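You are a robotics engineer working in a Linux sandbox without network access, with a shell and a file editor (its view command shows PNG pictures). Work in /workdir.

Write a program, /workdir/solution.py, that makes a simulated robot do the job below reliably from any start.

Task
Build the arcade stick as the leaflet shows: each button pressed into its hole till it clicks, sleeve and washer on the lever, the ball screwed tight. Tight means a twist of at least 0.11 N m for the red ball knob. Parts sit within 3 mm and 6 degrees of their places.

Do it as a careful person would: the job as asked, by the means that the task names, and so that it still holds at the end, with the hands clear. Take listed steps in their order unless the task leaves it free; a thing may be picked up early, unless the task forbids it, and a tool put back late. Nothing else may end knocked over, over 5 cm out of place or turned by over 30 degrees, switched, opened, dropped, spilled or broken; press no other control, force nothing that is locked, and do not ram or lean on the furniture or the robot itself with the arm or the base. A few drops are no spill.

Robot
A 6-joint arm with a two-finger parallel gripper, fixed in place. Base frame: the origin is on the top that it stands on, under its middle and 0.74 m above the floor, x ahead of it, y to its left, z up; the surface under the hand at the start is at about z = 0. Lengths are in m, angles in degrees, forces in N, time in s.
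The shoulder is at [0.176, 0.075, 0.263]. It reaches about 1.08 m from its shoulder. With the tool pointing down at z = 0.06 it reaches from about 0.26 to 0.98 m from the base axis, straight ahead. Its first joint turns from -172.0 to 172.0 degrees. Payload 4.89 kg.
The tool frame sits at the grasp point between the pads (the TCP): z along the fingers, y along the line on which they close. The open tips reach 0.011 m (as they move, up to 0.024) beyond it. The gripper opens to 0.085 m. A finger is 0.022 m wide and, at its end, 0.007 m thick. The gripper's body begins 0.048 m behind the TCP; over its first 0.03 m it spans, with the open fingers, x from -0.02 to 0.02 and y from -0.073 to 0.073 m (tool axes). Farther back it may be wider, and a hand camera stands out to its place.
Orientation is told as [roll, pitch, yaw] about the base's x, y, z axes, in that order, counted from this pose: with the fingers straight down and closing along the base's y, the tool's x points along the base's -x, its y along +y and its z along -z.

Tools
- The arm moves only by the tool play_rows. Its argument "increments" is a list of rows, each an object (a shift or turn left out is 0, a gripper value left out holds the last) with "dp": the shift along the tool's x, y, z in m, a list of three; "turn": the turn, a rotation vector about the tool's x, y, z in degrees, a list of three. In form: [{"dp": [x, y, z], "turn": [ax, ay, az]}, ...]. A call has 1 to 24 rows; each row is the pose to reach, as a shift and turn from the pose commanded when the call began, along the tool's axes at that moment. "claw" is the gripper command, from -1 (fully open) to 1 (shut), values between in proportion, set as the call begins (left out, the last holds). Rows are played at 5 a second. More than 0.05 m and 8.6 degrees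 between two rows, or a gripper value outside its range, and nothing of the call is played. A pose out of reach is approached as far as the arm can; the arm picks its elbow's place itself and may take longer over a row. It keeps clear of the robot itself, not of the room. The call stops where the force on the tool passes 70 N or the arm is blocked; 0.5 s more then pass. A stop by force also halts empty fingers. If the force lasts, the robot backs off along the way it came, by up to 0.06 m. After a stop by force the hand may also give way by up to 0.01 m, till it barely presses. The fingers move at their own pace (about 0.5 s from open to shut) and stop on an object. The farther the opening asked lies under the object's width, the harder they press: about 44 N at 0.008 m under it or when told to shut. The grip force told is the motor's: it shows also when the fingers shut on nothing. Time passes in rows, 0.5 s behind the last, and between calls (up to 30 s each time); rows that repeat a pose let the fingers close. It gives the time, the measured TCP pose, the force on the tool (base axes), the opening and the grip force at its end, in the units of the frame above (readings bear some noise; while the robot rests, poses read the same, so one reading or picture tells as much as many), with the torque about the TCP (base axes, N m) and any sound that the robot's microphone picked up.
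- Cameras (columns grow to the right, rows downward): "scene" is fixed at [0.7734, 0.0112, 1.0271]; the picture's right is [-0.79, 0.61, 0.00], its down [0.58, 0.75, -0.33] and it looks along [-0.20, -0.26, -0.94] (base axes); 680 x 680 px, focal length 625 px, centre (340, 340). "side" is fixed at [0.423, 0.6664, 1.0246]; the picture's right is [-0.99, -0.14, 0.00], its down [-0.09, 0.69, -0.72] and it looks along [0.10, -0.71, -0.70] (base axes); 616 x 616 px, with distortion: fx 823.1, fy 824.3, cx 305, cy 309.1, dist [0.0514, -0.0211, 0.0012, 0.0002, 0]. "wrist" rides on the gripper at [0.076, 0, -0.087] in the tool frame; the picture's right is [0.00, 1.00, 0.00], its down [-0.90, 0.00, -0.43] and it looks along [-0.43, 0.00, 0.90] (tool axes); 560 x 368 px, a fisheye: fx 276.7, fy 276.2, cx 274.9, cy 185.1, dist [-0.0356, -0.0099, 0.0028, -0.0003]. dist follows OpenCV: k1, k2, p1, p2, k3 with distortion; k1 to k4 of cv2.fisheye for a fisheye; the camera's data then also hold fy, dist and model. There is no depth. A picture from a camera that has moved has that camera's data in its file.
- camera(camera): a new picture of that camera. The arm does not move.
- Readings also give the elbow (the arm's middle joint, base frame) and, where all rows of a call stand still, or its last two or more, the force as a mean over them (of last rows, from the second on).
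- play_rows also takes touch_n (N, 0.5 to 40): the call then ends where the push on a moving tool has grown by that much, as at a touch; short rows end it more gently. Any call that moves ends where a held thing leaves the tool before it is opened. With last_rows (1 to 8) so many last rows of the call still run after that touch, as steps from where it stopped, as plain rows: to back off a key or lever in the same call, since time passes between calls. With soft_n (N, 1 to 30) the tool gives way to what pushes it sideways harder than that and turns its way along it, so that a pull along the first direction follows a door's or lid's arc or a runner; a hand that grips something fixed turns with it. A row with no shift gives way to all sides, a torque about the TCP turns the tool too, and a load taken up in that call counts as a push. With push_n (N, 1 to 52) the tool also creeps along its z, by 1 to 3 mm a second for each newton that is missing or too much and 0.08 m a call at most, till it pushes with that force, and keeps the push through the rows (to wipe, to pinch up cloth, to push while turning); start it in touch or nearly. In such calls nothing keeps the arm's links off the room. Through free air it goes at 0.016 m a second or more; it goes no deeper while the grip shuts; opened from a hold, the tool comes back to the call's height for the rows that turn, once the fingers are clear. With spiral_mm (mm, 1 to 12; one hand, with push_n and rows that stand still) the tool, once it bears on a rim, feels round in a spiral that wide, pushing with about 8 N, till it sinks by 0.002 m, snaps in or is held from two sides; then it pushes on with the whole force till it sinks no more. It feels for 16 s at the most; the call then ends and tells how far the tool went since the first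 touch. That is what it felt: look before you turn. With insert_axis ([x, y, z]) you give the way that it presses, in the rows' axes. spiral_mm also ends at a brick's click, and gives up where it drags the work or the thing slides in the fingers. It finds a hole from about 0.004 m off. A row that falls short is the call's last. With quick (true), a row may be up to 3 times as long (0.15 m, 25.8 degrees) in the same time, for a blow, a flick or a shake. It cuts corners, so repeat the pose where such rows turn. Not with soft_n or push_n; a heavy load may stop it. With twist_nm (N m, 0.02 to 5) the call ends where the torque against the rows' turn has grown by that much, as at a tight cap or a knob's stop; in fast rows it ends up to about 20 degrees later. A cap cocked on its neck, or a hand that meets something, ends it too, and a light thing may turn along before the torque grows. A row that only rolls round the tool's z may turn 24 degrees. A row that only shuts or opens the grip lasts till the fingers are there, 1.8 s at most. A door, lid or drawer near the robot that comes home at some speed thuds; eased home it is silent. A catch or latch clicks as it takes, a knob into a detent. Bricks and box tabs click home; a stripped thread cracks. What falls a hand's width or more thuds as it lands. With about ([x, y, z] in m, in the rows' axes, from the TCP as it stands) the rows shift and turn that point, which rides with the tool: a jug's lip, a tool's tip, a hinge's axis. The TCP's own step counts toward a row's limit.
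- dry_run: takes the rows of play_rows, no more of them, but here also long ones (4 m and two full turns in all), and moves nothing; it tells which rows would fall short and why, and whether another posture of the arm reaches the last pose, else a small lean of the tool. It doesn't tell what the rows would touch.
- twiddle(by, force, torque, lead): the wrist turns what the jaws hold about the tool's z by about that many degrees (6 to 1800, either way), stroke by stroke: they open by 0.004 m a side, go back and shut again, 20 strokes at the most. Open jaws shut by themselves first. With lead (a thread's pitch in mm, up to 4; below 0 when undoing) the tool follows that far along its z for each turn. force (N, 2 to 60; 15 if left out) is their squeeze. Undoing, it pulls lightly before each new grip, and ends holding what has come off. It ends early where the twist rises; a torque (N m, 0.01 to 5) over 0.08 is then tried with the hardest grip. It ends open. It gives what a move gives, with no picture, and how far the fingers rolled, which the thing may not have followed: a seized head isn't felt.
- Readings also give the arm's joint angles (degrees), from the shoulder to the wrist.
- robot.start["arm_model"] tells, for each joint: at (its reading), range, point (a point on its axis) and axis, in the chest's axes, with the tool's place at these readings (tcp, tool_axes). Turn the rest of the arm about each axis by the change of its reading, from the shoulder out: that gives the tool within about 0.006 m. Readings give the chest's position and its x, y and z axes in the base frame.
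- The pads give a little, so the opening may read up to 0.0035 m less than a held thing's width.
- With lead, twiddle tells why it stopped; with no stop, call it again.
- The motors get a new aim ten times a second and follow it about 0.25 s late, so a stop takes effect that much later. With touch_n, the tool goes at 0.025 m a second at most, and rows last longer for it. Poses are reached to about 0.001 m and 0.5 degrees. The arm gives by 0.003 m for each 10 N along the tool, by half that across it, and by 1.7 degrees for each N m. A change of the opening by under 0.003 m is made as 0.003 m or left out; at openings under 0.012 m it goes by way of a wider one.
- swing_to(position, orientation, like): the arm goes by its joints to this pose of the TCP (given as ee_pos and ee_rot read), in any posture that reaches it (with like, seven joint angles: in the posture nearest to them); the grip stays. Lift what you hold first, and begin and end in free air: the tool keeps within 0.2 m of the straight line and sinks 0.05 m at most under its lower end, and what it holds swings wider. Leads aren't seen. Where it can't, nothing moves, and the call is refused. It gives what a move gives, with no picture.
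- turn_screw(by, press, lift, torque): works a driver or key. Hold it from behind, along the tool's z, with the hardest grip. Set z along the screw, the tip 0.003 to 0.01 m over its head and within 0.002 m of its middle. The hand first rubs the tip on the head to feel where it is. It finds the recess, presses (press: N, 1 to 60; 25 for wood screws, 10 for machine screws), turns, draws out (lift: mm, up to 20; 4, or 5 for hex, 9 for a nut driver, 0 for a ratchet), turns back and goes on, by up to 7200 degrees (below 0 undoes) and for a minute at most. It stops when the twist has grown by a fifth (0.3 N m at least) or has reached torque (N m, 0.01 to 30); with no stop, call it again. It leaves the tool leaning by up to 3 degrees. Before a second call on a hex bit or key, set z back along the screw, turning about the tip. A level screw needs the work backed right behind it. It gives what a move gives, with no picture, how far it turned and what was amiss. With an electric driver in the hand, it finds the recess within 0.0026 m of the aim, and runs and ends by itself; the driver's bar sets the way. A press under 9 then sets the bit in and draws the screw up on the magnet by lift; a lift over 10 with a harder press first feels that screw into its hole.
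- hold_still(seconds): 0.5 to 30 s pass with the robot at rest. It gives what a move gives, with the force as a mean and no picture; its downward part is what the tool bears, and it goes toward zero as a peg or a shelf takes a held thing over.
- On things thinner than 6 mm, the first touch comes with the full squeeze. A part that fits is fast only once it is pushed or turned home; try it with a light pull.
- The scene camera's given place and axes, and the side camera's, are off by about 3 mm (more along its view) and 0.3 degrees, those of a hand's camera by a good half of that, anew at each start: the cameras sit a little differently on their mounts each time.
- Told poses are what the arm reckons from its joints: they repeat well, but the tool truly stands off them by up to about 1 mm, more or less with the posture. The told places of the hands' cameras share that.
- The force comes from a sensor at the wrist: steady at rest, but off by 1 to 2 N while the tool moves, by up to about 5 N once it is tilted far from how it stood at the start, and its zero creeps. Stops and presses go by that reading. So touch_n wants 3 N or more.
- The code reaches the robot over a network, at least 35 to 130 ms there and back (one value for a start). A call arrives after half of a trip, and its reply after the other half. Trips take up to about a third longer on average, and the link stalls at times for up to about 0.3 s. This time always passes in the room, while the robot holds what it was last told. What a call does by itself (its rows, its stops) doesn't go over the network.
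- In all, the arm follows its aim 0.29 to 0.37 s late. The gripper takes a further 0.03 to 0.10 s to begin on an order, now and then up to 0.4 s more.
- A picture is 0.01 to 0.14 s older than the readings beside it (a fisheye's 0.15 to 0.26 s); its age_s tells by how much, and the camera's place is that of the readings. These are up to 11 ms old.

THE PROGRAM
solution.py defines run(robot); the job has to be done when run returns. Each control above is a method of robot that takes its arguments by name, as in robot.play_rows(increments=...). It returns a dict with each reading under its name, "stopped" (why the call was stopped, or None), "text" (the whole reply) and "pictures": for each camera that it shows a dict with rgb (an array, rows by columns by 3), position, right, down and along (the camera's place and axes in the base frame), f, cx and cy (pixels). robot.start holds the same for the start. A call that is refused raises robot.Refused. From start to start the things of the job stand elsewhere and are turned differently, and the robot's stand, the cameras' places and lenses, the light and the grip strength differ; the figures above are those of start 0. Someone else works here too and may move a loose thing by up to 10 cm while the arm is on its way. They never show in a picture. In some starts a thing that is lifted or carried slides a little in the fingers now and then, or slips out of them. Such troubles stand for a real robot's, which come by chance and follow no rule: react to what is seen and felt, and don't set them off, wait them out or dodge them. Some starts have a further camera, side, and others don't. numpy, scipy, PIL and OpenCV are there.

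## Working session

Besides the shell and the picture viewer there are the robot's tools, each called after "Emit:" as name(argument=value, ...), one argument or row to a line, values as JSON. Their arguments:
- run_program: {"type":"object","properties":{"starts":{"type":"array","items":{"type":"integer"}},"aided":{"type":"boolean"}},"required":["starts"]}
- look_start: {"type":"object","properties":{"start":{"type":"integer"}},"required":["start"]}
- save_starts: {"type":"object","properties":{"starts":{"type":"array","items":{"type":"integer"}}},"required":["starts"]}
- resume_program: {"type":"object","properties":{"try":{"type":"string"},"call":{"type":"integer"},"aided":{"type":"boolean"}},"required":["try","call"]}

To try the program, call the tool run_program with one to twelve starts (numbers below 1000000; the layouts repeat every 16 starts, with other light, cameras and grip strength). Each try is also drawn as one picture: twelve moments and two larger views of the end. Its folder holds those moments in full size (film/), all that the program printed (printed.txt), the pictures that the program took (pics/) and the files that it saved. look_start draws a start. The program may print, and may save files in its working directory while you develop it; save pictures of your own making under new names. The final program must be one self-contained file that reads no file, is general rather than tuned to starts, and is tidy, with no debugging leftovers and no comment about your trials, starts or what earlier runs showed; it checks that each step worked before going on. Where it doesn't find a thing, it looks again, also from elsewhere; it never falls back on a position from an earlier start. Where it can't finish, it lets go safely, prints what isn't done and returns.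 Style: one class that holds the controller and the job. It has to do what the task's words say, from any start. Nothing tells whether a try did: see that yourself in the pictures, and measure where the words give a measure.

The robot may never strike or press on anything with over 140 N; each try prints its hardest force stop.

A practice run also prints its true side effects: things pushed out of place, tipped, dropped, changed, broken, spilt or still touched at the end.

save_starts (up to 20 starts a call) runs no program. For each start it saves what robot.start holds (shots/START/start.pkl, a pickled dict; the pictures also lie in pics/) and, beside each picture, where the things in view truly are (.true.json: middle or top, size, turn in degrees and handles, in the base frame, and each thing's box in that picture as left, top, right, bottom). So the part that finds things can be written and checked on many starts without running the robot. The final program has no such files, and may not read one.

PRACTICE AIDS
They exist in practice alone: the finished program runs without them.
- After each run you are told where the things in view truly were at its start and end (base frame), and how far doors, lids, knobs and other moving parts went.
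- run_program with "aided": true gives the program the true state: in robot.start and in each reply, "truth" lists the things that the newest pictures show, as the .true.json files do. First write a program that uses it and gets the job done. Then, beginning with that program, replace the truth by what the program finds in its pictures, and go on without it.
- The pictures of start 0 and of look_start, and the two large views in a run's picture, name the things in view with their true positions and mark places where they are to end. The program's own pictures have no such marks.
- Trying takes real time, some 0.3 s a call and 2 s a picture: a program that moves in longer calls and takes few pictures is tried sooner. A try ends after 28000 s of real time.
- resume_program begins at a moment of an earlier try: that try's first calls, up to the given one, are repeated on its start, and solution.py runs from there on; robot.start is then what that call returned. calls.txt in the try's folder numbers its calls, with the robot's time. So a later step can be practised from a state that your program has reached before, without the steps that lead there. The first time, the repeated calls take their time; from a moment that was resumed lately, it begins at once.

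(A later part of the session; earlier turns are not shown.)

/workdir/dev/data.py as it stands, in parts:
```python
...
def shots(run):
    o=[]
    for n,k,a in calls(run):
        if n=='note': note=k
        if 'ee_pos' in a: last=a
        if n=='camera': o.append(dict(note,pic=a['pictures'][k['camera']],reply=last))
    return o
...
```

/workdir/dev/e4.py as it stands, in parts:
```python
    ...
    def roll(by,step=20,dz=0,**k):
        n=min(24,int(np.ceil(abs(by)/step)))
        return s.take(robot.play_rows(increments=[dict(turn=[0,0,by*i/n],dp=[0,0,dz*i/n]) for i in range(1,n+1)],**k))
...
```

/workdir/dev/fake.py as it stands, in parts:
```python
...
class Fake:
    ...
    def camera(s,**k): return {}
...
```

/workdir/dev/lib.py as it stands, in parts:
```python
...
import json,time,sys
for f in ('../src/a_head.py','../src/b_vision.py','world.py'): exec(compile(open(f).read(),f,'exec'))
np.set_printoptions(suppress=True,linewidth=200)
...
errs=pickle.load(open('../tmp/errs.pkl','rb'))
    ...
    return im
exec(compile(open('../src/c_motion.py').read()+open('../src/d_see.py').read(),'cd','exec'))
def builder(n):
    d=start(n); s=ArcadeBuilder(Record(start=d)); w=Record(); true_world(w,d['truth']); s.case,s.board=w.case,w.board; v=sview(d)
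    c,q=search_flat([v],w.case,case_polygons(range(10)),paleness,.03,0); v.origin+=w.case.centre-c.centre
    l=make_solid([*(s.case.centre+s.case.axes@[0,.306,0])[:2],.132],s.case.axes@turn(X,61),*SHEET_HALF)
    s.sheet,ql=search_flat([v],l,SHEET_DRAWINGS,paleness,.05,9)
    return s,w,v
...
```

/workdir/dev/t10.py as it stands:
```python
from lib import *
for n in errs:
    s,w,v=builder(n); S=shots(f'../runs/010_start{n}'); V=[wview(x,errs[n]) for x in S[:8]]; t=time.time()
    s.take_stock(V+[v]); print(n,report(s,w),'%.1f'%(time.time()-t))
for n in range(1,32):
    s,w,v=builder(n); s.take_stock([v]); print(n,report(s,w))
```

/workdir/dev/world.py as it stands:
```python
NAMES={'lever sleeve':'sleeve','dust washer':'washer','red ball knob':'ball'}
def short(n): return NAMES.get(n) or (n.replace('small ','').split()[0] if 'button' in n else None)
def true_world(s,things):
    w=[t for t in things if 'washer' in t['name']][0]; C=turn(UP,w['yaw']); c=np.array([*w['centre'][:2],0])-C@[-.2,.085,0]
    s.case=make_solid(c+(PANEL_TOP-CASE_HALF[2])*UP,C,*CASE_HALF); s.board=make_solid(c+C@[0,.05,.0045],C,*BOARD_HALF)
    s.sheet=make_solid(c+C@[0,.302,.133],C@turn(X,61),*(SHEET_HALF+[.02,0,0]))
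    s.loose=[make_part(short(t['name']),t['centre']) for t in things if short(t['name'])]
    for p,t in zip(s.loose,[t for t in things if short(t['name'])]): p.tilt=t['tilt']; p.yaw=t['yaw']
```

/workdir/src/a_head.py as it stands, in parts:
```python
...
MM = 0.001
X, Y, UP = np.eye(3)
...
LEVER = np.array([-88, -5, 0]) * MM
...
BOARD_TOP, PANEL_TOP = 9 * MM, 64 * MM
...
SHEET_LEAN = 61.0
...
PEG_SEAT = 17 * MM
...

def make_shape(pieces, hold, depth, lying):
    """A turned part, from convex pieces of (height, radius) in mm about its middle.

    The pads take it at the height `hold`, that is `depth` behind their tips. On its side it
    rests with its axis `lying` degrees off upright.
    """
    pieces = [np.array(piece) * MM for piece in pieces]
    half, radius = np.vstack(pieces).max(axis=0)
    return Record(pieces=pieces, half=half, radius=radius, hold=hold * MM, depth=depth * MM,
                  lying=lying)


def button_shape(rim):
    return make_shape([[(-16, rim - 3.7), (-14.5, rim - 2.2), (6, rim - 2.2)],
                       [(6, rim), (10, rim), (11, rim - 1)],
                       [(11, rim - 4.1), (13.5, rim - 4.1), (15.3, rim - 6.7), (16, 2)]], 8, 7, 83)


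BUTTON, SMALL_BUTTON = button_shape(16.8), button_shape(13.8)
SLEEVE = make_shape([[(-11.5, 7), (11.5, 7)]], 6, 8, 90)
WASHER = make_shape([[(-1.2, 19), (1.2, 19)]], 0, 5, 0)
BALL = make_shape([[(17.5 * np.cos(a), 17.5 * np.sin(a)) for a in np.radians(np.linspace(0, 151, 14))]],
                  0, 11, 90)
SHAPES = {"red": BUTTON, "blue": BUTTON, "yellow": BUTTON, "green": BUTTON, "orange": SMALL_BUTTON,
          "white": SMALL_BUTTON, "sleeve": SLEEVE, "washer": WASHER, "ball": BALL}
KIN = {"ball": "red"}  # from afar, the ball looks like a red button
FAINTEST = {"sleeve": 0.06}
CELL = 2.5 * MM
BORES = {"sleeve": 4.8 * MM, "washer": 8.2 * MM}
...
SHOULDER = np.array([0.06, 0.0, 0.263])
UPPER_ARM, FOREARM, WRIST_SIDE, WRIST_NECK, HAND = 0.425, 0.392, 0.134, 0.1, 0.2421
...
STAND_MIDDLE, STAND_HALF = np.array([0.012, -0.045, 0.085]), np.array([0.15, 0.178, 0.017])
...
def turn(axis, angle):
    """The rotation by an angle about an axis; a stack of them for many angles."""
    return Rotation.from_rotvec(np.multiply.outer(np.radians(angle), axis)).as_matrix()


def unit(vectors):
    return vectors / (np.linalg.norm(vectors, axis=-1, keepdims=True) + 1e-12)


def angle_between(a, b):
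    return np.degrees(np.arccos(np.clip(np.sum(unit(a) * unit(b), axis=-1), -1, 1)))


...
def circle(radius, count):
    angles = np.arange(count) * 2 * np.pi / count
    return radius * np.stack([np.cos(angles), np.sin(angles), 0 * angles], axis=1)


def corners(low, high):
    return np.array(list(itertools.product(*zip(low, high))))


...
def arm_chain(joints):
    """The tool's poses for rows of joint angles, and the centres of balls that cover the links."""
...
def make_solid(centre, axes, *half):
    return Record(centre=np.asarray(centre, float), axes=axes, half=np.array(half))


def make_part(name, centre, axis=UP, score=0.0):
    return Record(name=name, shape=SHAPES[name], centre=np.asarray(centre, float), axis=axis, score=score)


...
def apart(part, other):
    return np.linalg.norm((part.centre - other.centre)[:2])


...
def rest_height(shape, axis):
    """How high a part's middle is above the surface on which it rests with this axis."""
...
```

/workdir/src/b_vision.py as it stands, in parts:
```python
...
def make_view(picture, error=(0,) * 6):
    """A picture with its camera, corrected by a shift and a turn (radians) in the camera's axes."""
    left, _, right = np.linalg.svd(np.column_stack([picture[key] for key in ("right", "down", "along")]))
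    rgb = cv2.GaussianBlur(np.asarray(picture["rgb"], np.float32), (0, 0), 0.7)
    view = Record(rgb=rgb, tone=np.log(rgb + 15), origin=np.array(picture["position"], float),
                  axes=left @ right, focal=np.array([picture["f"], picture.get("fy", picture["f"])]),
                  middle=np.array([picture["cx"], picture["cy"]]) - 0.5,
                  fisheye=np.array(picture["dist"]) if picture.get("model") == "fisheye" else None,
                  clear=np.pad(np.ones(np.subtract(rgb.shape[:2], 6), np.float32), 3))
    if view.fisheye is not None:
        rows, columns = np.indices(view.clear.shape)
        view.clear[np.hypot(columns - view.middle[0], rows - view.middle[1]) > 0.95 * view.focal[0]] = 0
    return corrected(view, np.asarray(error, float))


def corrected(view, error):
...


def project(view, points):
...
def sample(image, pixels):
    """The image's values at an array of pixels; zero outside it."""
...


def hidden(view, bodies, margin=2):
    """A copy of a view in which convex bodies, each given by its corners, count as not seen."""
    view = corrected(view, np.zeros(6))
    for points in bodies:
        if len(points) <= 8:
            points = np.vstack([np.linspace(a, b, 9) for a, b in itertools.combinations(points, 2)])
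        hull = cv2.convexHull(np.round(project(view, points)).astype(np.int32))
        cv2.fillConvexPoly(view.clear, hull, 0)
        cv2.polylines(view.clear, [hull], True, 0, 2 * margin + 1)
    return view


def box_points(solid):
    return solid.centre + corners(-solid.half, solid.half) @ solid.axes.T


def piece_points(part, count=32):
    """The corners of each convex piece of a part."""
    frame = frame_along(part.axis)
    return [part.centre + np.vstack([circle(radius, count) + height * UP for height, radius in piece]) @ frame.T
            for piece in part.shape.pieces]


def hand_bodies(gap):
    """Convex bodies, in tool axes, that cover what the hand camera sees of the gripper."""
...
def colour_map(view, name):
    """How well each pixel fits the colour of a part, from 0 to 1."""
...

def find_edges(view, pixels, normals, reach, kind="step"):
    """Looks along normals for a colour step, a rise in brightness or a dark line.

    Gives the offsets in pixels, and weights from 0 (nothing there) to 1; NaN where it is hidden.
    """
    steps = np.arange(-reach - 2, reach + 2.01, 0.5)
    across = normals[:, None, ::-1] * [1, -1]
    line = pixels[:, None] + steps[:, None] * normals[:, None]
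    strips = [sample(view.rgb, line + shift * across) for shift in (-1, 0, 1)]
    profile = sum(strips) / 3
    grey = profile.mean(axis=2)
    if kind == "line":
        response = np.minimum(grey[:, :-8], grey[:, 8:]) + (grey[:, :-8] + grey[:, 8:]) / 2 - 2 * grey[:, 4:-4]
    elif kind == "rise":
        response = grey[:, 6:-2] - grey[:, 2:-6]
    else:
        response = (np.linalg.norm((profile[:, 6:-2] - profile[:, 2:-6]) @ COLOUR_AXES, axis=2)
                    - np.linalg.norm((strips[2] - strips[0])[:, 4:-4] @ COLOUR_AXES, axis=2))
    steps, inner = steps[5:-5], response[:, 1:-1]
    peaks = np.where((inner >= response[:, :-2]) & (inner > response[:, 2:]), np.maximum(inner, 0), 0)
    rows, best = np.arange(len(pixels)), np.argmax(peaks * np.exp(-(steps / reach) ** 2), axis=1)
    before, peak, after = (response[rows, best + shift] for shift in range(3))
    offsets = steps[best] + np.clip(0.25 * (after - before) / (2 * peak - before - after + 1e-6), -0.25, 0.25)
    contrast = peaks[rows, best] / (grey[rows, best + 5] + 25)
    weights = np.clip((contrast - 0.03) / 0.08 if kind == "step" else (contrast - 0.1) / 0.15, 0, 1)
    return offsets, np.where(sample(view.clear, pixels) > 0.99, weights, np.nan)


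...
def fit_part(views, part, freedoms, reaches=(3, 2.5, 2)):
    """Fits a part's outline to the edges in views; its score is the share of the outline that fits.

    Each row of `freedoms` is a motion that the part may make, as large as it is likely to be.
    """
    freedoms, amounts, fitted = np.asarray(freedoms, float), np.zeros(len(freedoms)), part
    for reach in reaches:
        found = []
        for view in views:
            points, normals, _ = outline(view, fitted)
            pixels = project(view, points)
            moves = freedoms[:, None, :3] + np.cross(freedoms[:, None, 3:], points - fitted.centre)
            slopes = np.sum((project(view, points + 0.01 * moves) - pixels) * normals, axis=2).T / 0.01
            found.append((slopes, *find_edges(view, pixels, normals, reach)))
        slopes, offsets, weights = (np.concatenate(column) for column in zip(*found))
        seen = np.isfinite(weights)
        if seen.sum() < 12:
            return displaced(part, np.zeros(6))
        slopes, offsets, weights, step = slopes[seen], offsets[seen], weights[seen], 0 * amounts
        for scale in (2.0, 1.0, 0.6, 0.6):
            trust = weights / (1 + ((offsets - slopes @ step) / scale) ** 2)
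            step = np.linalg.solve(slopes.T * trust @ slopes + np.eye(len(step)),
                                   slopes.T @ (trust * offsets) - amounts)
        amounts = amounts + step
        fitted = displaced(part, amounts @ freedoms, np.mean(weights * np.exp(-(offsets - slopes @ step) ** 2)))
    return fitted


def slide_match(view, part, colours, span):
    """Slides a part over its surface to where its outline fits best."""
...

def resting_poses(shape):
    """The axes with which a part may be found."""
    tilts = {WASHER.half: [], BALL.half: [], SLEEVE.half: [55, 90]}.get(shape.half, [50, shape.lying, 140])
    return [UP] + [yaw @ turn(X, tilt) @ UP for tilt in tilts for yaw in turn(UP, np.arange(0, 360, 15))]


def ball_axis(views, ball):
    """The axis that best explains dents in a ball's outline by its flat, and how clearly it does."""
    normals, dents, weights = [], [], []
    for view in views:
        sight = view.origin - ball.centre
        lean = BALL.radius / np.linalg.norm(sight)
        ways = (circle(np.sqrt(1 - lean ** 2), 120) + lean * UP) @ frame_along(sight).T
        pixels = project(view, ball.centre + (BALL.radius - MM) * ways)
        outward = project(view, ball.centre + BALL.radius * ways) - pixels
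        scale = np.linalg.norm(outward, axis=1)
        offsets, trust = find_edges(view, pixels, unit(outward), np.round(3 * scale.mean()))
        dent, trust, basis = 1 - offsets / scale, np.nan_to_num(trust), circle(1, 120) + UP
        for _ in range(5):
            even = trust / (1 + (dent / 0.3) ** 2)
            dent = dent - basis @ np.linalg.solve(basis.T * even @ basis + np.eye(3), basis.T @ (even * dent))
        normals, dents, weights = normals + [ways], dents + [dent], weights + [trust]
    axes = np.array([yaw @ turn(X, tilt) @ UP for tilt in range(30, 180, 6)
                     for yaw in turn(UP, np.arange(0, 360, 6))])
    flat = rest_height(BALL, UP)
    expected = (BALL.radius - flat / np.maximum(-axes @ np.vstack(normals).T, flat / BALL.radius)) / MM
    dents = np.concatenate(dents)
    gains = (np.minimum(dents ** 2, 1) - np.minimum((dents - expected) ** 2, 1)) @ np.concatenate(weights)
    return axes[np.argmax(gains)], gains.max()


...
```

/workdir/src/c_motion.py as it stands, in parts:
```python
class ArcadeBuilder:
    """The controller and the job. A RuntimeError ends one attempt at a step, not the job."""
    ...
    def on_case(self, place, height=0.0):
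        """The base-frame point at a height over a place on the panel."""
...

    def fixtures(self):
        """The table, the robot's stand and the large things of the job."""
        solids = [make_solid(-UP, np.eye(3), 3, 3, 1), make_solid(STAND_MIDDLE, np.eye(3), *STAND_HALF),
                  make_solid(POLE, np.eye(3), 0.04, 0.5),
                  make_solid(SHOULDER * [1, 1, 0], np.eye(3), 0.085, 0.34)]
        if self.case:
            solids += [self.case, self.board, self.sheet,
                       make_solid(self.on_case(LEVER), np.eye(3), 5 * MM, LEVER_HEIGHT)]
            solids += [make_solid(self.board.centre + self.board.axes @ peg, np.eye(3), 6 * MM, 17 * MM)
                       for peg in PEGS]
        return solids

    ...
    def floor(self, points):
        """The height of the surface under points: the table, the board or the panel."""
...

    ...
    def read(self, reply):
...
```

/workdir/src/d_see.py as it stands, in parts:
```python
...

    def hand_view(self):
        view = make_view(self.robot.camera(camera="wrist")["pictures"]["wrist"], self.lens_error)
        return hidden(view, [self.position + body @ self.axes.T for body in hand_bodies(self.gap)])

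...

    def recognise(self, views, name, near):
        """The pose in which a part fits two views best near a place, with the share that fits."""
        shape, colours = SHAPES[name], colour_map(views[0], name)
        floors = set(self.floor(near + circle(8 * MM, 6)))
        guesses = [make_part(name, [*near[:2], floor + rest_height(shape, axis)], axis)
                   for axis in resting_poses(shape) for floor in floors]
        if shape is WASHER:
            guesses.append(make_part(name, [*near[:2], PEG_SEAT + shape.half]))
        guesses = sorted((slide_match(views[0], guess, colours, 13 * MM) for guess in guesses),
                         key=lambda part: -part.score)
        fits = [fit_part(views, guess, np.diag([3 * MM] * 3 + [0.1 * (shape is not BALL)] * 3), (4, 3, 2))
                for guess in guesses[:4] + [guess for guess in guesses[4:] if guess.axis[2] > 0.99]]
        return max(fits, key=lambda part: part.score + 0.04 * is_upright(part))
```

View /workdir/tmp/a.png

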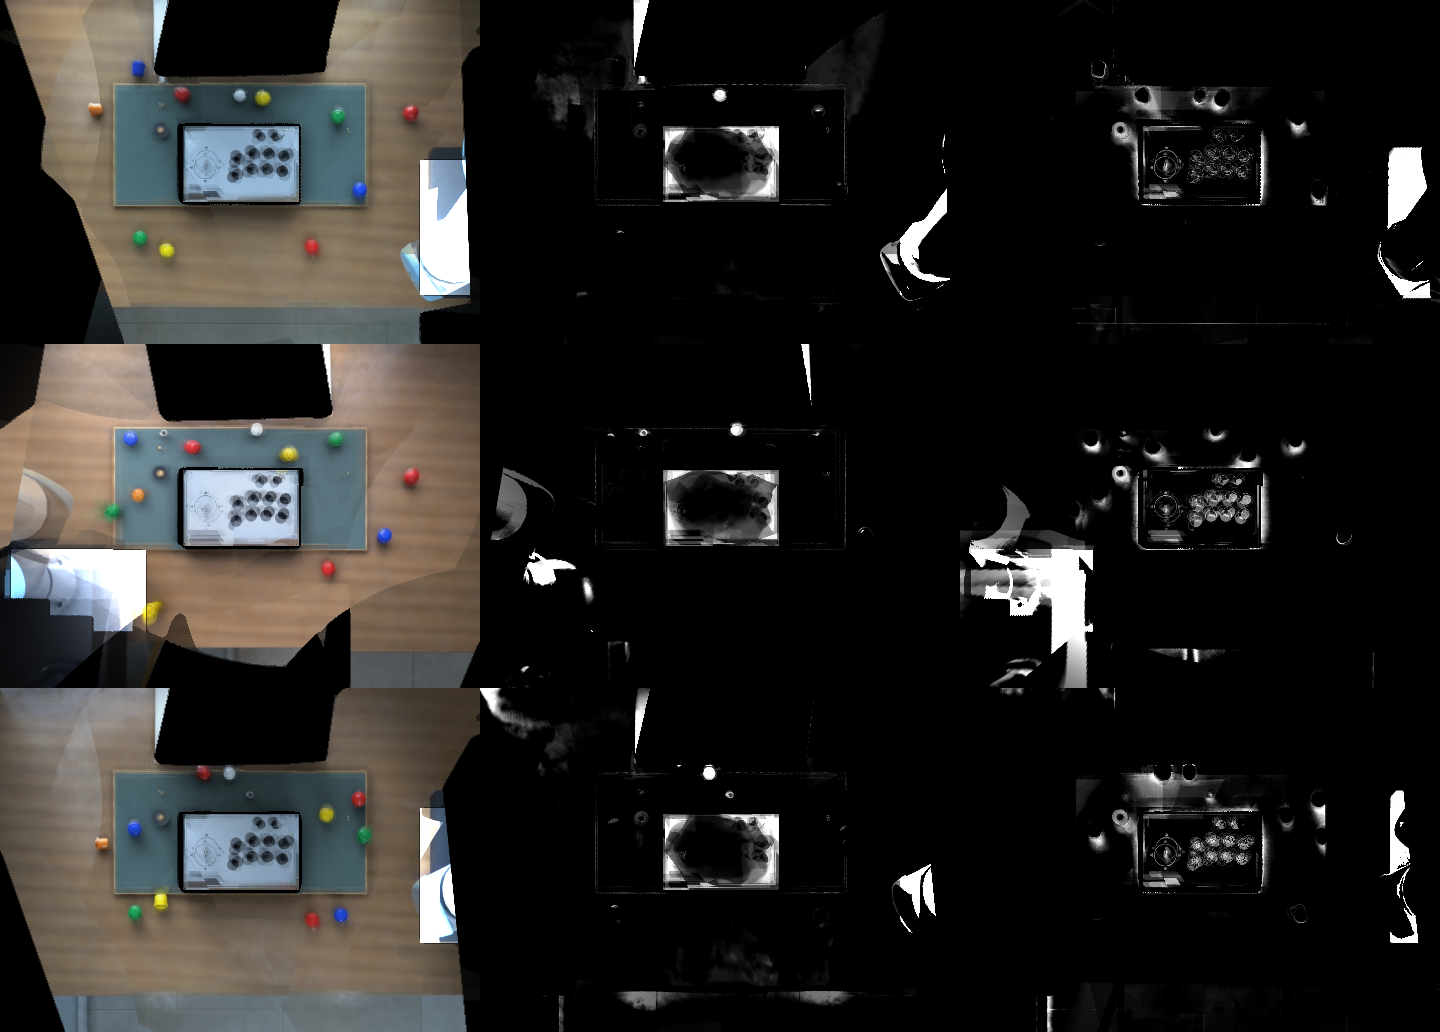

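```bash
cd /workdir && python3 - <<'E'
b=open('src/b_vision.py').read()
i=b.index('def hidden'); j=b.index('def box_points')
b=b[:i]+'''def hidden(view, bodies):
    """A copy of a view in which convex bodies, each given by its corners, count as not seen."""
    view = corrected(view, np.zeros(6))
    for points in bodies:
        if len(points) <= 16:
            points = np.vstack([np.linspace(a, b, 9) for a, b in itertools.combinations(points, 2)])
        points = points[unit(points - view.origin) @ view.axes[:, 2] > 0.2]
        if len(points):
            hull = cv2.convexHull(np.round(project(view, points)).astype(np.int32))
            cv2.fillConvexPoly(view.clear, hull, 0)
            cv2.polylines(view.clear, [hull], True, 0, 3)
    return view


'''+b[j:]
b=b.replace('''def find_edges(''','''def blob_scores(colours, shape):
    """How much a colour map of the table looks like a lone part of a shape at each cell."""
    smooth = ndimage.gaussian_filter(colours, 1.2)

    def ring(radius):
        return np.sort([np.roll(smooth, shift, axis=(0, 1))
                        for shift in np.round(circle(radius / CELL, 16)[:, :2]).astype(int)], axis=0)

    if shape is WASHER:
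        return ring(13 * MM)[:8].mean(axis=0) - 0.5 * (smooth + ring(24 * MM)[8])
    inside = ndimage.gaussian_filter(colours, 0.6 * shape.radius / CELL)
    return inside - ring(np.hypot(shape.radius, shape.half) + 8 * MM)[-3:].mean(axis=0)


def find_edges(''')
open('src/b_vision.py','w').write(b)
d=open('src/d_see.py').read()
i=d.index('    def hand_view'); j=d.index('    def recognise')
d=d[:i]+'''    def view(self, camera="wrist"):
        """A new picture, in which the robot itself counts as not seen."""
        picture = self.robot.camera(camera=camera)["pictures"][camera]
        links = arm_chain(self.joints[None])[2][0]
        side = turn(UP, self.joints[0]) @ Y * WRIST_SIDE
        bodies = [corners(middle - 0.06, middle + 0.06)
                  for middle in [SHOULDER, SHOULDER / 2, *np.linspace(SHOULDER, links[6], 5) + side]]
        bodies += [corners(link - 0.05, link + 0.05) for link in links[:7 if camera == "wrist" else None]]
        bodies += [corners(STAND_MIDDLE - STAND_HALF, STAND_MIDDLE + STAND_HALF)]
        if camera == "wrist":
            view, hand = make_view(picture, self.lens_error), hand_bodies(self.gap)
        else:
            view, hand = make_view(picture), [corners([-0.06, -0.075, -0.2], [0.1, 0.075, 0.02])]
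            view.origin += self.scene_error
        return hidden(view, bodies + [self.position + body @ self.axes.T for body in hand])

    def take_stock(self, views):
        """Brings the list of loose parts up to date wherever the views show the table well."""
        grid = np.stack(np.meshgrid(np.arange(-0.6, 0.6, CELL), np.arange(-0.46, 0.4, CELL), [0]), axis=-1)
        cells = self.board.centre * [1, 1, 0] + grid[:, :, 0] @ self.board.axes.T
        cells[..., 2] = self.floor(cells)
        on_panel, points = cells[..., 2] > BOARD_TOP, cells + 13 * MM * UP
        sheet = box_points(self.sheet)
        known = [np.vstack([sheet, (sheet + 0.11 * self.sheet.axes[:, 1]) * [1, 1, 0]])]
        known += [np.vstack(piece_points(part)[-2:]) for part in self.mounted]
        looks = []
        for view in views:
            view = hidden(view, known)
            pixels, sights = project(view, points), view.origin - points
            clear = np.where(on_panel, sample(view.clear, pixels),
                             sample(hidden(view, [box_points(self.case)]).clear, pixels))
            sharpness = view.focal[0] * MM / np.linalg.norm(sights, axis=-1)
            looks.append((view, pixels, clear * (sharpness * unit(sights)[..., 2]) ** 2))
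        coverage = sum(weight for _, _, weight in looks)
        seen = ndimage.uniform_filter((coverage > 0.1).astype(float), 7) > 0.6
        self.loose = [part for part in self.loose if not
                      seen.flat[np.argmin(np.linalg.norm(cells[..., :2] - part.centre[:2], axis=-1))]]
        for name, shape in SHAPES.items():
            missing = sum(KIN.get(other, other) == name for other in self.missing)
            if not missing:
                continue
            colours = sum(weight * sample(colour_map(view, name), pixels) for view, pixels, weight in looks)
            scores = blob_scores(colours / np.maximum(coverage, 0.05), shape)
            peaks = seen & (scores > 0.2) & (scores == ndimage.maximum_filter(scores, 15))
            if name in ("white", "sleeve"):
                peaks &= ~on_panel
            found = [make_part(name, cell + shape.half * UP, score=score)
                     for cell, score in zip(cells[peaks], scores[peaks])]
            found = [part for part in found if all(apart(part, other) > 0.024 for other in self.loose)]
            self.loose += sorted(found, key=lambda part: -part.score)[:missing + 1]

'''+d[j:]
open('src/d_see.py','w').write(d)
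E
cd dev && cat >> lib.py <<'E'
def anyview(pic,reply,cam,err=np.zeros(6)):
    s=ArcadeBuilder(Record(start=reply,camera=lambda camera:{'pictures':{camera:pic}})); s.lens_error=err; return s.view(cam)
def wview(s,err=np.zeros(6)): return anyview(s['pic'],s['reply'],'wrist',err)
def sview(d): return anyview(d['pictures']['scene'],d,'scene')
E
python3 t10.py
```

```text
2 sl4/0.48 wa3/0.40 wh2/0.74 FALSE-white0.40[0.37 0.45] FALSE-sleeve0.34[ 0.44 -0.29] 1.4
4 MISS-sleeve wa0/0.61 wh6/0.67 FALSE-white0.34[-0.15  0.19] FALSE-sleeve0.46[0.21 0.45] FALSE-sleeve0.24[0.37 0.45] 1.3
7 sl5/0.69 wa0/0.44 wh5/0.73 FALSE-white0.38[0.37 0.45] FALSE-sleeve0.40[-0.28  0.45] 1.4
8 MISS-sleeve wa0/0.39 ye8/0.71 wh6/0.75 FALSE-white0.36[-0.03  0.16] FALSE-sleeve0.46[0.28 0.45] FALSE-sleeve0.40[-0.33  0.45] 1.5
9 sl4/0.52 wa0/0.66 ye7/0.36 wh4/0.73 FALSE-white0.36[0.23 0.45] FALSE-sleeve0.32[0.39 0.45] 1.3
15 sl3/0.49 wa0/0.42 wh6/0.80 FALSE-white0.41[0.37 0.45] FALSE-sleeve0.26[-0.46  0.45] 1.3
1 sl4/0.46 wa2/0.79 wh5/0.82 FALSE-white0.27[-0.49  0.45] FALSE-sleeve0.38[-0.34  0.45]
2 sl1/0.45 wa2/0.47 wh1/0.77 FALSE-white0.28[ 0.43 -0.29]
3 sl3/0.53 MISS-washer MISS-green wh5/0.33 MISS-ball FALSE-white0.35[-0.3   0.45] FALSE-sleeve0.46[-0.34  0.45]
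4 MISS-sleeve wa4/0.78 re8/0.77 ye9/0.57 gr8/0.76 ye7/0.69 bl8/0.75 wh9/0.79 FALSE-blue0.36[-0.02 -0.04] FALSE-white0.27[-0.14  0.18] FALSE-sleeve0.23[0.27 0.09] FALSE-washer0.23[ 0.07 -0.02]
5 MISS-sleeve wa2/0.80 MISS-blue wh4/0.82 FALSE-white0.42[0.01 0.16] FALSE-sleeve0.40[0.36 0.45] FALSE-sleeve0.28[0.32 0.45] FALSE-washer0.25[-0.01  0.01]
6 sl4/0.57 wa4/0.75 wh5/0.82 FALSE-white0.47[ 0.36 -0.16]
7 MISS-sleeve wa2/0.74 wh7/0.82 FALSE-white0.42[-0.19  0.21] FALSE-sleeve0.40[ 0.41 -0.22]
8 sl1/0.55 wa4/0.85 wh6/0.82 FALSE-white0.32[0.36 0.44] FALSE-sleeve0.47[-0.3   0.45]
9 MISS-sleeve wa0/0.29 MISS-yellow wh9/0.86 FALSE-white0.31[-0.19  0.19] FALSE-sleeve0.23[0.38 0.45] FALSE-sleeve0.22[0.27 0.08]
10 MISS-sleeve wa2/0.79 re7/0.84 ye9/0.74 wh6/0.85 FALSE-white0.34[-0.1   0.16] FALSE-washer0.23[-0.17 -0.02]
11 MISS-sleeve wa2/0.64 wh6/0.82 FALSE-white0.25[-0.11  0.16] FALSE-washer0.20[-0.18  0.04]
12 sl1/0.60 wa4/0.79 wh2/0.72 FALSE-white0.29[0.26 0.45] FALSE-sleeve0.25[-0.27  0.45]
13 MISS-sleeve wa0/0.84 MISS-red MISS-blue wh6/0.84 FALSE-white0.33[-0.06  0.2 ]
14 sl3/0.58 wa0/0.61 MISS-green wh8/0.79 or7/0.73 MISS-ball FALSE-white0.37[ 0.39 -0.23] FALSE-washer0.23[-0.18  0.06]
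15 MISS-sleeve wa4/0.64 gr7/0.79 wh8/0.86 FALSE-white0.21[0.03 0.15] FALSE-sleeve0.29[0.27 0.08] FALSE-sleeve0.29[-0.28  0.45] FALSE-washer0.22[-0.06  0.18]
16 MISS-sleeve wa4/0.24 MISS-blue wh8/0.82 FALSE-white0.27[-0.17  0.13] FALSE-sleeve0.20[0.35 0.45]
17 MISS-sleeve wa4/0.65 MISS-red MISS-blue wh4/0.85 FALSE-white0.34[-0.14  0.13] FALSE-sleeve0.45[0.35 0.45] FALSE-sleeve0.39[0.29 0.45] FALSE-washer0.21[0.13 0.18]
18 sl3/0.62 wa2/0.81 MISS-red gr7/0.66 bl9/0.49 wh10/0.82 FALSE-white0.51[0.35 0.45]
19 MISS-sleeve wa2/0.61 wh5/0.85 MISS-ball FALSE-white0.41[-0.11  0.19] FALSE-sleeve0.38[-0.43  0.45] FALSE-sleeve0.25[-0.33  0.45]
20 sl2/0.52 wa0/0.59 wh3/0.85 FALSE-white0.33[-0.46 -0.38] FALSE-sleeve0.21[0.37 0.45] FALSE-washer0.28[ 0.07 -0.02]
21 MISS-sleeve wa2/0.79 MISS-red MISS-yellow MISS-blue wh1/0.76 FALSE-white0.33[0.01 0.16]
22 sl2/0.58 wa2/0.33 wh3/0.81 FALSE-white0.34[0.27 0.45]
23 MISS-sleeve wa2/0.63 wh5/0.80 FALSE-white0.39[-0.19  0.21] FALSE-sleeve0.28[-0.49  0.45] FALSE-sleeve0.24[-0.4   0.45]
24 MISS-sleeve wa2/0.77 MISS-green ye12/0.59 MISS-blue MISS-white MISS-ball FALSE-white0.31[0.38 0.44] FALSE-white0.26[-0.03  0.16] FALSE-sleeve0.41[0.26 0.45] FALSE-sleeve0.38[-0.48  0.45] FALSE-washer0.26[-0.01  0.01]
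25 MISS-sleeve wa2/0.80 wh7/0.87 FALSE-white0.29[-0.2   0.19] FALSE-sleeve0.32[0.25 0.45] FALSE-sleeve0.32[0.39 0.45]
26 sl4/0.46 wa2/0.35 wh6/0.80 FALSE-white0.32[0.37 0.44] FALSE-sleeve0.39[0.34 0.45]
27 MISS-sleeve wa4/0.24 MISS-red MISS-green MISS-blue wh10/0.81 FALSE-white0.31[-0.1   0.16] FALSE-sleeve0.43[0.37 0.45] FALSE-sleeve0.34[-0.25  0.45]
28 MISS-sleeve wa2/0.80 MISS-green MISS-yellow wh3/0.62 MISS-ball FALSE-white0.31[0.05 0.2 ] FALSE-washer0.22[ 0.06 -0.02]
29 MISS-sleeve wa4/0.73 re10/0.84 wh8/0.83 ba7/0.77 FALSE-white0.40[-0.06  0.2 ]
30 MISS-sleeve wa2/0.68 wh3/0.79 FALSE-white0.27[0.06 0.16] FALSE-sleeve0.20[0.27 0.08] FALSE-washer0.22[-0.1  -0.09]
31 MISS-sleeve wa4/0.79 MISS-green MISS-yellow wh9/0.87 MISS-ball FALSE-white0.34[0.02 0.14] FALSE-sleeve0.42[ 0.57 -0.36] FALSE-sleeve0.27[ 0.58 -0.27] FALSE-washer0.21[-0.06  0.18]
```

```bash
cd /workdir && python3 - <<'E'
a=open('src/a_head.py').read()
a=a.replace('''KIN = {"ball": "red"}  # from afar, the ball looks like a red button
FAINTEST = {"sleeve": 0.06}
''','''KIN = {**{name: name for name in SHAPES}, "ball": "red", "sleeve": "white"}  # alike from afar
''')
open('src/a_head.py','w').write(a)
b=open('src/b_vision.py').read()
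b=b.replace("inside = ndimage.gaussian_filter(colours, 0.6 * shape.radius / CELL)","inside = (ndimage.gaussian_filter(colours, 1.7) + ndimage.gaussian_filter(colours, 3.5)) / 2")
open('src/b_vision.py','w').write(b)
d=open('src/d_see.py').read()
d=d.replace("KIN.get(other, other)","KIN[other]").replace("np.arange(-0.46, 0.4, CELL)","np.arange(-0.48, 0.38, CELL)")
d=d.replace('''.astype(float), 7) > 0.6
''','''.astype(float), 7) > 0.6
        seen = np.pad(seen[12:-12, 12:-12], 12)
''')
open('src/d_see.py','w').write(d)
E
cd dev; python3 t10.py | cut -c1-170 | head -22
cat > t12.py <<'E'
from lib import *
for n in errs:
    s,w,v=builder(n); S=shots(f'../runs/010_start{n}'); t=time.time()
    for i,x in enumerate(S):
        if x['kind']!='top': continue
        V=[wview(y,errs[n]) for y in S[i:i+2]]; s.loose=[]; s.take_stock(V[:1]); name=x['name']; tp=make_part(name,x['centre'])
        false=['%s%.2f@%.0f'%(q.name,q.score,apart(q,tp)*1e3) for q in s.loose if not any(KIN[p.name]==q.name and apart(p,q)<.016 for p in w.loose)]
        g=[q for q in s.loose if q.name==KIN[name] and apart(q,tp)<.016]
        if not g: print(n,name,'MISSED'); continue
        p=s.recognise(V,name,g[0].centre); o=[s.recognise(V,k,g[0].centre).score for k in KIN if k!=name and KIN[k]==KIN[name]]
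        print(n,name,'%.2f %.2f'%(g[0].score,p.score),np.round(o,2),((p.centre-x['centre'])*1e3).round(1),x['tilt'],angle_between(p.axis,UP).round(),*false)
    print(time.time()-t)
E
python3 t12.py
```

```text
2 sl3/0.36 wa3/0.40 wh2/0.82 FALSE-white0.37[ 0.43 -0.29] 1.2
4 sl4/0.46 wa0/0.61 wh6/0.73 1.1
7 sl5/0.43 wa0/0.44 wh5/0.81 FALSE-white0.25[ 0.4  -0.24] 1.1
8 sl4/0.48 wa0/0.39 ye8/0.83 wh6/0.84 FALSE-white0.22[-0.4   0.28] 1.1
9 sl4/0.39 wa0/0.66 ye7/0.45 wh4/0.82 1.1
15 sl3/0.36 wa0/0.42 wh7/0.86 1.1
1 sl6/0.32 wa2/0.79 wh7/0.89
2 sl1/0.33 wa2/0.47 wh1/0.85 FALSE-white0.40[ 0.43 -0.29]
3 sl6/0.42 MISS-washer MISS-green wh4/0.50 MISS-ball FALSE-white0.22[-0.29  0.22]
4 sl2/0.37 wa4/0.78 ye8/0.82 gr8/0.91 ye7/0.89 bl8/0.92 wh8/0.86 FALSE-blue0.55[-0.02 -0.04] FALSE-washer0.23[ 0.07 -0.02]
5 sl4/0.57 wa2/0.80 MISS-blue wh4/0.89 FALSE-washer0.25[-0.01  0.01]
6 sl4/0.43 wa4/0.75 wh5/0.89 FALSE-white0.62[ 0.36 -0.16]
7 sl5/0.60 wa2/0.74 wh7/0.89 FALSE-white0.32[ 0.4  -0.22]
8 sl4/0.41 wa4/0.85 wh6/0.89
9 sl2/0.41 wa0/0.29 MISS-yellow wh9/0.91 FALSE-white0.25[-0.44  0.05]
10 sl4/0.47 wa2/0.79 re7/0.95 ye9/0.91 wh6/0.90 FALSE-washer0.23[-0.17 -0.02]
11 sl7/0.35 wa2/0.64 wh6/0.89 FALSE-washer0.20[-0.18  0.04]
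12 sl8/0.34 wa4/0.79 wh2/0.82
13 sl4/0.46 wa0/0.84 MISS-red MISS-blue wh6/0.91 ba7/0.89
14 sl3/0.44 wa0/0.61 MISS-green wh8/0.88 or7/0.84 MISS-ball FALSE-white0.53[ 0.39 -0.23] FALSE-washer0.23[-0.18  0.06]
15 sl6/0.32 wa4/0.64 gr7/0.93 wh8/0.92 FALSE-washer0.22[-0.06  0.18]
16 sl6/0.36 wa4/0.24 bl11/0.31 wh8/0.88
2 yellow 0.93 0.88 [] [ 0.1 -0.4  0.8] 0 2.0 white0.41@155
2 green 0.94 0.90 [] [ 0.1 -0.4  0.5] 0 1.0 white0.22@95
2 orange 0.83 0.92 [] [ 0.  -0.3  0.4] 0 1.0
2 blue 0.91 0.87 [] [ 0.5 -0.7  0.1] 83 83.0
2 washer 0.87 0.67 [] [ 0.1 -0.3  0.3] 0 2.0
2 red 0.93 0.85 [0.54] [ 0.4 -0.3  0.4] 0 0.0
2 sleeve 0.27 0.83 [0.16] [ 0.5 -0.2 -0.1] 0 1.0
2 yellow 0.92 0.82 [] [ 0.5 -0.3  0.1] 0 1.0
2 white 0.89 0.92 [0.25] [ 0.2 -0.   0.8] 0 1.0
2 ball 0.92 0.94 [0.74] [-0.1 -0.3 -0.7] 0 0.0
2 green 0.92 0.70 [] [ 0.4  0.5 -2.2] 83 86.0 white0.45@149 white0.40@152
2 blue 0.94 0.90 [] [0.4 0.1 0.5] 0 2.0 yellow0.51@170 washer0.24@333
2 red 0.91 0.82 [0.41] [-0.5 -0.2 -0.3] 83 83.0 blue0.45@272 blue0.28@160 washer0.23@215
10.460017204284668
4 green 0.93 0.78 [] [-1.2 -0.7  0. ] 0 4.0 white0.36@135
4 yellow 0.84 0.86 [] [-1.  -0.8  1.3] 83 84.0
4 red 0.92 0.93 [0.72] [-0.6 -0.2  0.2] 0 1.0
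4 blue 0.93 0.91 [] [-0.6 -0.4  0.5] 0 1.0
4 washer 0.87 0.65 [] [-0.4 -0.5  0.1] 0 1.0 washer0.21@198
4 orange 0.84 0.90 [] [-0.7 -0.6  1. ] 0 2.0 washer0.30@285
4 sleeve 0.35 0.76 [0.26] [-0.3 -0.7  0.6] 0 1.0 yellow0.61@297
4 white 0.91 0.89 [0.26] [-1.   0.4  0.4] 0 0.0 red0.48@175
4 green 0.92 0.81 [] [-1.  -0.  -0.6] 0 1.0
4 ball 0.89 0.94 [0.71] [-0.9  0.1 -0.3] 0 0.0 washer0.31@194 washer0.21@158
4 yellow 0.92 0.91 [] [-0.5  0.1  0.9] 0 2.0 white0.53@221 white0.41@306 washer0.32@199 washer0.24@123
4 blue 0.93 0.79 [] [-0.   0.3  0.5] 0 2.0 yellow0.42@150 white0.27@152
4 red 0.93 0.77 [0.52] [-0.4 -0.6 -0.2] 0 2.0 green0.49@301 white0.34@169 white0.31@259
10.723897457122803
7 yellow 0.92 0.92 [] [0.1 0.1 0.1] 0 0.0 white0.90@300 white0.61@244
7 green 0.93 0.86 [] [-0.5  0.3  0.2] 0 1.0 orange0.51@324 white0.36@130
7 orange 0.71 0.80 [] [ 0.2  0.5 -0.9] 83 81.0 white0.31@235 white0.26@183
7 washer 0.89 0.77 [] [-0.2  0.4  0.4] 0 1.0 yellow0.80@283 white0.80@356 white0.29@219
7 blue 0.93 0.88 [] [ 0.5 -0.2 -0.1] 84 82.0
7 sleeve 0.66 0.65 [0.48] [0.2 2.2 5.5] 90 62.0
7 red 0.93 0.81 [0.69] [-0.2  0.5  0.3] 0 1.0 white0.23@217
7 white 0.89 0.88 [0.25] [-0.1  0.7  0.5] 0 1.0 green0.41@232 white0.23@216
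7 yellow 0.92 0.83 [] [ 0.1  0.3 -0.4] 0 1.0 white0.50@219
7 green 0.94 0.89 [] [-0.1  0.5  0.5] 0 1.0
7 ball 0.89 0.90 [0.76] [ 0.1  0.8 -0.7] 0 0.0 white0.37@141 white0.22@247
7 blue 0.94 0.90 [] [-0.6  0.5  0.3] 0 0.0 yellow0.47@227
7 red 0.93 0.91 [0.72] [-0.3  0.9 -0.5] 0 3.0
10.346314907073975
8 green 0.91 0.81 [] [-0.2 -0.  -0.7] 0 2.0 white0.70@230 white0.56@252 white0.25@203
8 yellow 0.93 0.79 [] [0.7 0.2 1. ] 0 2.0 white0.73@152
8 blue 0.93 0.90 [] [ 0.4 -0.   0.6] 0 1.0 white0.53@302 white0.21@149
8 red 0.93 0.85 [0.75] [ 0.6  0.1 -0.3] 0 0.0
8 washer 0.87 0.60 [] [ 0.3 -0.1 -0. ] 0 0.0
8 orange 0.90 0.57 [] [0.9 0.5 0.9] 83 47.0
8 sleeve 0.38 0.70 [0.21] [1.2 0.1 1.5] 0 3.0
8 yellow 0.94 0.83 [] [0.7 0.1 0.3] 0 1.0
8 white 0.90 0.86 [0.26] [0.7 0.3 1.5] 0 1.0
8 green 0.93 0.79 [] [-0.2  0.2  0.7] 0 4.0 red0.68@265
8 ball 0.93 0.87 [0.72] [-0.4 -0.6 -0.2] 62 0.0
8 red 0.94 0.89 [0.7] [0.7 0.2 1. ] 0 2.0
8 blue 0.92 0.75 [] [ 1. -0. -1.] 0 3.0
10.267078638076782
9 yellow 0.87 0.89 [] [-0.3  0.8  1.9] 0 2.0
9 green 0.92 0.90 [] [-0.3  1.2  0.3] 0 1.0
9 orange 0.81 0.91 [] [-0.2  1.2  0.5] 0 1.0 red0.42@161 white0.31@169
9 washer 0.86 0.64 [] [-0.1  1.  -0.5] 0 2.0 white0.28@134
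9 blue 0.93 0.93 [] [-0.2  0.8  0.5] 0 2.0
9 sleeve 0.28 0.84 [0.27] [-0.1  1.2  0.1] 0 1.0
9 red 0.92 0.90 [0.69] [ 0.2  1.  -0.4] 0 2.0
9 white 0.87 0.93 [0.28] [-0.1  1.   0.2] 0 1.0
9 yellow 0.89 0.83 [] [0.4 1.5 0. ] 0 1.0 red0.23@320
9 green 0.93 0.76 [] [ 0.2  1.  -0.1] 0 3.0
9 ball 0.93 0.87 [0.74] [ 0.2  0.6 -0.3] 0 0.0
9 blue 0.91 0.91 [] [-0.4  1.1  0.1] 0 1.0 blue0.45@275 green0.41@245
9 red 0.93 0.92 [0.71] [-0.7  1.2 -0.2] 0 2.0 blue0.25@210 blue0.23@264 washer0.22@186
10.82010293006897
15 yellow 0.92 0.89 [] [-0.5 -0.7 -1. ] 84 82.0 white0.71@220 white0.58@216 white0.52@247 washer0.34@297
15 green 0.93 0.88 [] [-0.2 -1.5  0.4] 0 2.0 washer0.23@254
15 orange 0.72 0.90 [] [-0.1 -1.4  0.2] 83 82.0 white0.27@134 white0.26@293
15 blue 0.93 0.89 [] [-0.8 -1.1 -0.1] 0 1.0 white0.44@295 white0.30@243
15 washer 0.87 0.75 [] [-1.  -1.  -0.8] 0 2.0 white0.23@345
15 red 0.94 0.84 [0.64] [-0.8 -0.8  0.7] 0 1.0
15 white 0.89 0.91 [0.31] [-0.8 -0.7  0.5] 0 1.0
15 sleeve 0.30 0.82 [0.14] [-0.5 -1.  -0.9] 0 1.0 red0.78@247
15 ball 0.90 0.84 [0.62] [-1.1 -1.3 -1.9] 0 0.0
15 yellow 0.93 0.81 [] [-0.8 -0.1 -0.2] 0 1.0 blue0.27@236
15 green 0.94 0.89 [] [-0.4 -0.2  0.9] 0 0.0
15 blue 0.93 0.85 [] [-0.4 -0.7  0.5] 0 1.0 white0.59@232
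15 red 0.94 0.82 [0.65] [ 0.1 -0.2  0.7] 0 1.0
10.793339252471924
```

```bash
cd /workdir && python3 - <<'E'
b=open('src/b_vision.py').read()
i=b.index('def box_points'); j=b.index('def piece_points')
b=b[:i]+'''def in_sight(view, points):
    """Whether none of the boxes that stand about lies between the camera and points."""
    free = np.ones(points.shape[:-1], bool)
    for box in view.boxes:
        start, ways = (view.origin - box.centre) @ box.axes, (points - view.origin) @ box.axes + 1e-9
        middle, half = -start / ways, box.half / np.abs(ways)
        free &= np.maximum((middle - half).max(axis=-1), 0) > np.minimum((middle + half).min(axis=-1), 1)
    return free


'''+b[j:]
b=b.replace("                  clear=np.pad(","                  boxes=[], clear=np.pad(")
b=b.replace('''            found.append((slopes, *find_edges(view, pixels, normals, reach)))
''','''            offsets, weights = find_edges(view, pixels, normals, reach)
            found.append((slopes, offsets, np.where(in_sight(view, points + MM * UP), weights, np.nan)))
''')
i=b.index('def resting_poses'); j=b.index('def ball_axis')
b=b[:i]+b[j:]
open('src/b_vision.py','w').write(b)

a=open('src/a_head.py').read()
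a=a.replace("def make_shape(pieces, hold, depth, lying):","def make_shape(pieces, hold, depth, tilts):")
a=a.replace('''On its side it
    rests with its axis `lying` degrees off upright.''','''`tilts` are the
    angles off upright at which it stands, lies and, less often, leans on something.''')
a=a.replace("lying=lying)","tilts=tilts)")
a=a.replace("(16, 2)]], 8, 7, 83)","(16, 2)]],\n                      8, 7, (0, 83, 25, 55, 115, 150))").replace("6, 8, 90)","6, 8, (0, 90, 55))").replace("0, 5, 0)","0, 5, (0,))").replace("0, 11, 90)","0, 11, (0,))")
open('src/a_head.py','w').write(a)

c=open('src/c_motion.py').read()
c=c.replace('''            solids += [self.case, self.board, self.sheet,
                       make_solid(self.on_case(LEVER)''','''            level = self.sheet.axes @ turn(X, -SHEET_LEAN)
            foot = make_solid(self.sheet.centre * [1, 1, 0] + level[:, 1] * 0.03, level, 0.213, 0.095, 3 * MM)
            solids += [self.case, self.board, self.sheet, foot,
                       make_solid(self.on_case(LEVER)''')
open('src/c_motion.py','w').write(c)

d=open('src/d_see.py').read()
d=d.replace('''        bodies += [corners(STAND_MIDDLE - STAND_HALF, STAND_MIDDLE + STAND_HALF)]
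''','')
d=d.replace('''            view.origin += self.scene_error
''','''            view.origin += self.scene_error
        view.boxes = self.boxes()
''')
d=d.replace('''    def view(self''','''    def boxes(self):
        return [solid for solid in self.fixtures()[1:] if len(solid.half) == 3]

    def view(self''')
i=d.index('    def take_stock')
d=d[:i]+'''    def take_stock(self, views, middle, half):
        """Brings the list of loose parts up to date within a rectangle, where the views show it."""
        ranges = [np.arange(-size - 12 * CELL, size + 12 * CELL, CELL) for size in half]
        cells = middle + np.stack(np.meshgrid(*ranges, [0]), axis=-1)[:, :, 0] @ self.board.axes.T
        cells[..., 2] = self.floor(cells)
        points, looks = cells + 13 * MM * UP, []
        for view in views:
            view = hidden(view, [np.vstack(piece_points(part)[-2:]) for part in self.mounted])
            view.boxes = self.boxes()
            pixels, sights = project(view, points), unit(view.origin - points)
            clear = sample(view.clear, pixels) * in_sight(view, points - 3 * MM * sights / sights[..., 2:])
            sharpness = view.focal[0] * MM / np.linalg.norm(view.origin - points, axis=-1)
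            looks.append((view, pixels, ndimage.minimum_filter(clear, 3) * (sharpness * sights[..., 2]) ** 2))
        coverage = sum(weight for _, _, weight in looks)
        seen = np.pad(ndimage.uniform_filter((coverage > 0.1).astype(float), 7)[12:-12, 12:-12] > 0.6, 12)
        self.loose = [part for part in self.loose if not
                      seen.flat[np.argmin(np.linalg.norm(cells[..., :2] - part.centre[:2], axis=-1))]]
        for name, shape in SHAPES.items():
            missing = sum(KIN[other] == name for other in self.missing)
            if not missing:
                continue
            colours = sum(weight * sample(colour_map(view, name), pixels) for view, pixels, weight in looks)
            scores = blob_scores(colours / np.maximum(coverage, 0.05), shape)
            peaks = seen & (scores > 0.2) & (scores == ndimage.maximum_filter(scores, 15))
            if name == "white":
                peaks &= cells[..., 2] < PANEL_TOP
            found = [make_part(name, cell + shape.half * UP, score=score)
                     for cell, score in zip(cells[peaks], scores[peaks])]
            found = [part for part in found if all(apart(part, other) > 0.024 for other in self.loose)]
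            self.loose += sorted(found, key=lambda part: -part.score)[:missing + 2]

    def recognise(self, views, name, near):
        """The pose in which a part fits the views best near a place."""
        shape, colours, fits = SHAPES[name], colour_map(views[0], name), []
        floors = set(self.floor(near + circle(8 * MM, 6))) | ({PEG_SEAT} if shape is WASHER else set())
        freedoms = np.diag([3 * MM, 3 * MM, MM] + [0.05 * (shape is not BALL)] * 3)
        for floor, (rank, tilt) in itertools.product(floors, enumerate(shape.tilts)):
            axes = turn(UP, np.arange(0, 360, 15 if tilt else 360)) @ turn(X, tilt) @ UP
            centre = [*near[:2], floor + rest_height(shape, axes[0])]
            guesses = [slide_match(views[0], make_part(name, centre, axis), colours, 13 * MM) for axis in axes]
            for guess in sorted(guesses, key=lambda part: -part.score)[:4 if rank == 1 else 2]:
                fit = fit_part(views, guess, freedoms, (4, 3, 2))
                fits.append((fit.score - 0.04 * (rank > 0) - 0.08 * (rank > 1), fit))
        return max(fits, key=lambda pair: pair[0])[1]
'''
open('src/d_see.py','w').write(d)
E
cd dev; sed -i 's/s.take_stock(V\[:1\])/s.take_stock(V[:1],x["centre"],(.11,.11))/; s/; s.loose=\[\];/; [setattr(v,"boxes",s.boxes()) for v in V]; s.loose=[];/' t12.py; sed -i 's/take_stock(V+\[v\])/take_stock(V+[v],s.board.centre,(.56,.42))/; s/take_stock(\[v\])/take_stock([v],s.board.centre,(.56,.42))/' t10.py;  python3 t10.py | head -6;  python3 t12.py | awk '/@/ || $4<0.76 || / 8[34] / || /MISS/'
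```

```text
2 sl3/0.35 wa3/0.40 wh2/0.82 FALSE-white0.57[0.38 0.45] FALSE-white0.37[ 0.43 -0.29] 2.2
4 sl5/0.45 wa0/0.59 wh4/0.68 FALSE-white0.35[-0.2   0.34] FALSE-white0.28[0.21 0.45] 2.1
7 sl7/0.52 wa0/0.44 wh5/0.79 FALSE-white0.44[0.38 0.45] FALSE-white0.26[ 0.4  -0.23] FALSE-washer0.24[0.47 0.47] 2.2
8 sl2/0.48 wa0/0.39 ye8/0.83 wh6/0.84 FALSE-white0.30[-0.18  0.46] FALSE-white0.21[-0.3   0.47] FALSE-washer0.20[-0.07 -0.09] 2.2
9 sl4/0.39 wa0/0.66 ye7/0.45 wh4/0.82 FALSE-white0.56[0.23 0.45] FALSE-white0.34[0.21 0.4 ] 2.1
15 sl3/0.36 wa0/0.42 wh6/0.72 FALSE-white0.50[0.39 0.45] FALSE-white0.47[-0.41  0.46] FALSE-washer0.24[-0.2   0.43] 2.1
2 yellow 0.93 0.88 [] [ 0.1 -0.4  0.7] 0 2.0 white0.36@152
2 green 0.94 0.90 [] [ 0.  -0.4  0.5] 0 1.0 white0.23@95
2 blue 0.92 0.86 [] [ 0.5 -0.7  0.2] 83 83.0
2 washer 0.87 0.67 [] [ 0.1 -0.3  0.3] 0 2.0
2 green 0.92 0.70 [] [ 0.1  0.6 -1.6] 83 85.0
2 red 0.91 0.81 [0.39] [-0.5 -0.2 -0.3] 83 83.0
11.512189626693726
4 green 0.93 0.76 [] [-1.3 -0.4 -0.1] 0 1.0 white0.27@136
4 yellow 0.85 0.86 [] [-1.  -0.7  0.9] 83 83.0
4 washer 0.87 0.65 [] [-0.4 -0.5  0.2] 0 1.0
11.49384355545044
7 green 0.93 0.86 [] [-0.6  0.3  0.2] 0 1.0 white0.33@129
7 orange 0.71 0.80 [] [ 0.2  0.5 -0.7] 83 82.0
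7 blue 0.93 0.88 [] [ 0.5 -0.2 -0.1] 84 82.0
7 sleeve 0.69 0.69 [0.47] [ 0.4  0.5 -0.6] 90 91.0
7 yellow 0.92 0.83 [] [ 0.1  0.3 -0.3] 0 1.0 white0.24@48
10.506637334823608
8 yellow 0.93 0.78 [] [0.7 0.1 0.9] 0 2.0 white0.67@150
8 blue 0.93 0.89 [] [ 0.4 -0.   0.6] 0 1.0 white0.20@145
8 washer 0.87 0.59 [] [ 0.3 -0.   0.1] 0 0.0
8 orange 0.90 0.77 [] [ 1.  -0.5 -0.6] 83 82.0
8 sleeve 0.36 0.69 [0.16] [1.2 0.1 1.2] 0 2.0
8 blue 0.92 0.75 [] [ 0.9  0.  -0.8] 0 3.0
10.303669929504395
9 washer 0.86 0.63 [] [-0.1  1.  -0.4] 0 2.0 white0.28@134
9 blue 0.93 0.92 [] [-0.2  0.8  0.5] 0 2.0 white0.65@120
10.837759494781494
15 yellow 0.92 0.89 [] [-0.5 -0.7 -0.9] 84 82.0 washer0.22@84
15 green 0.93 0.87 [] [-0.2 -1.5  0.3] 0 2.0 white0.23@108
15 orange 0.74 0.90 [] [-0.1 -1.4  0.2] 83 82.0
15 washer 0.87 0.75 [] [-1.  -1.  -0.6] 0 1.0
10.129000663757324
```

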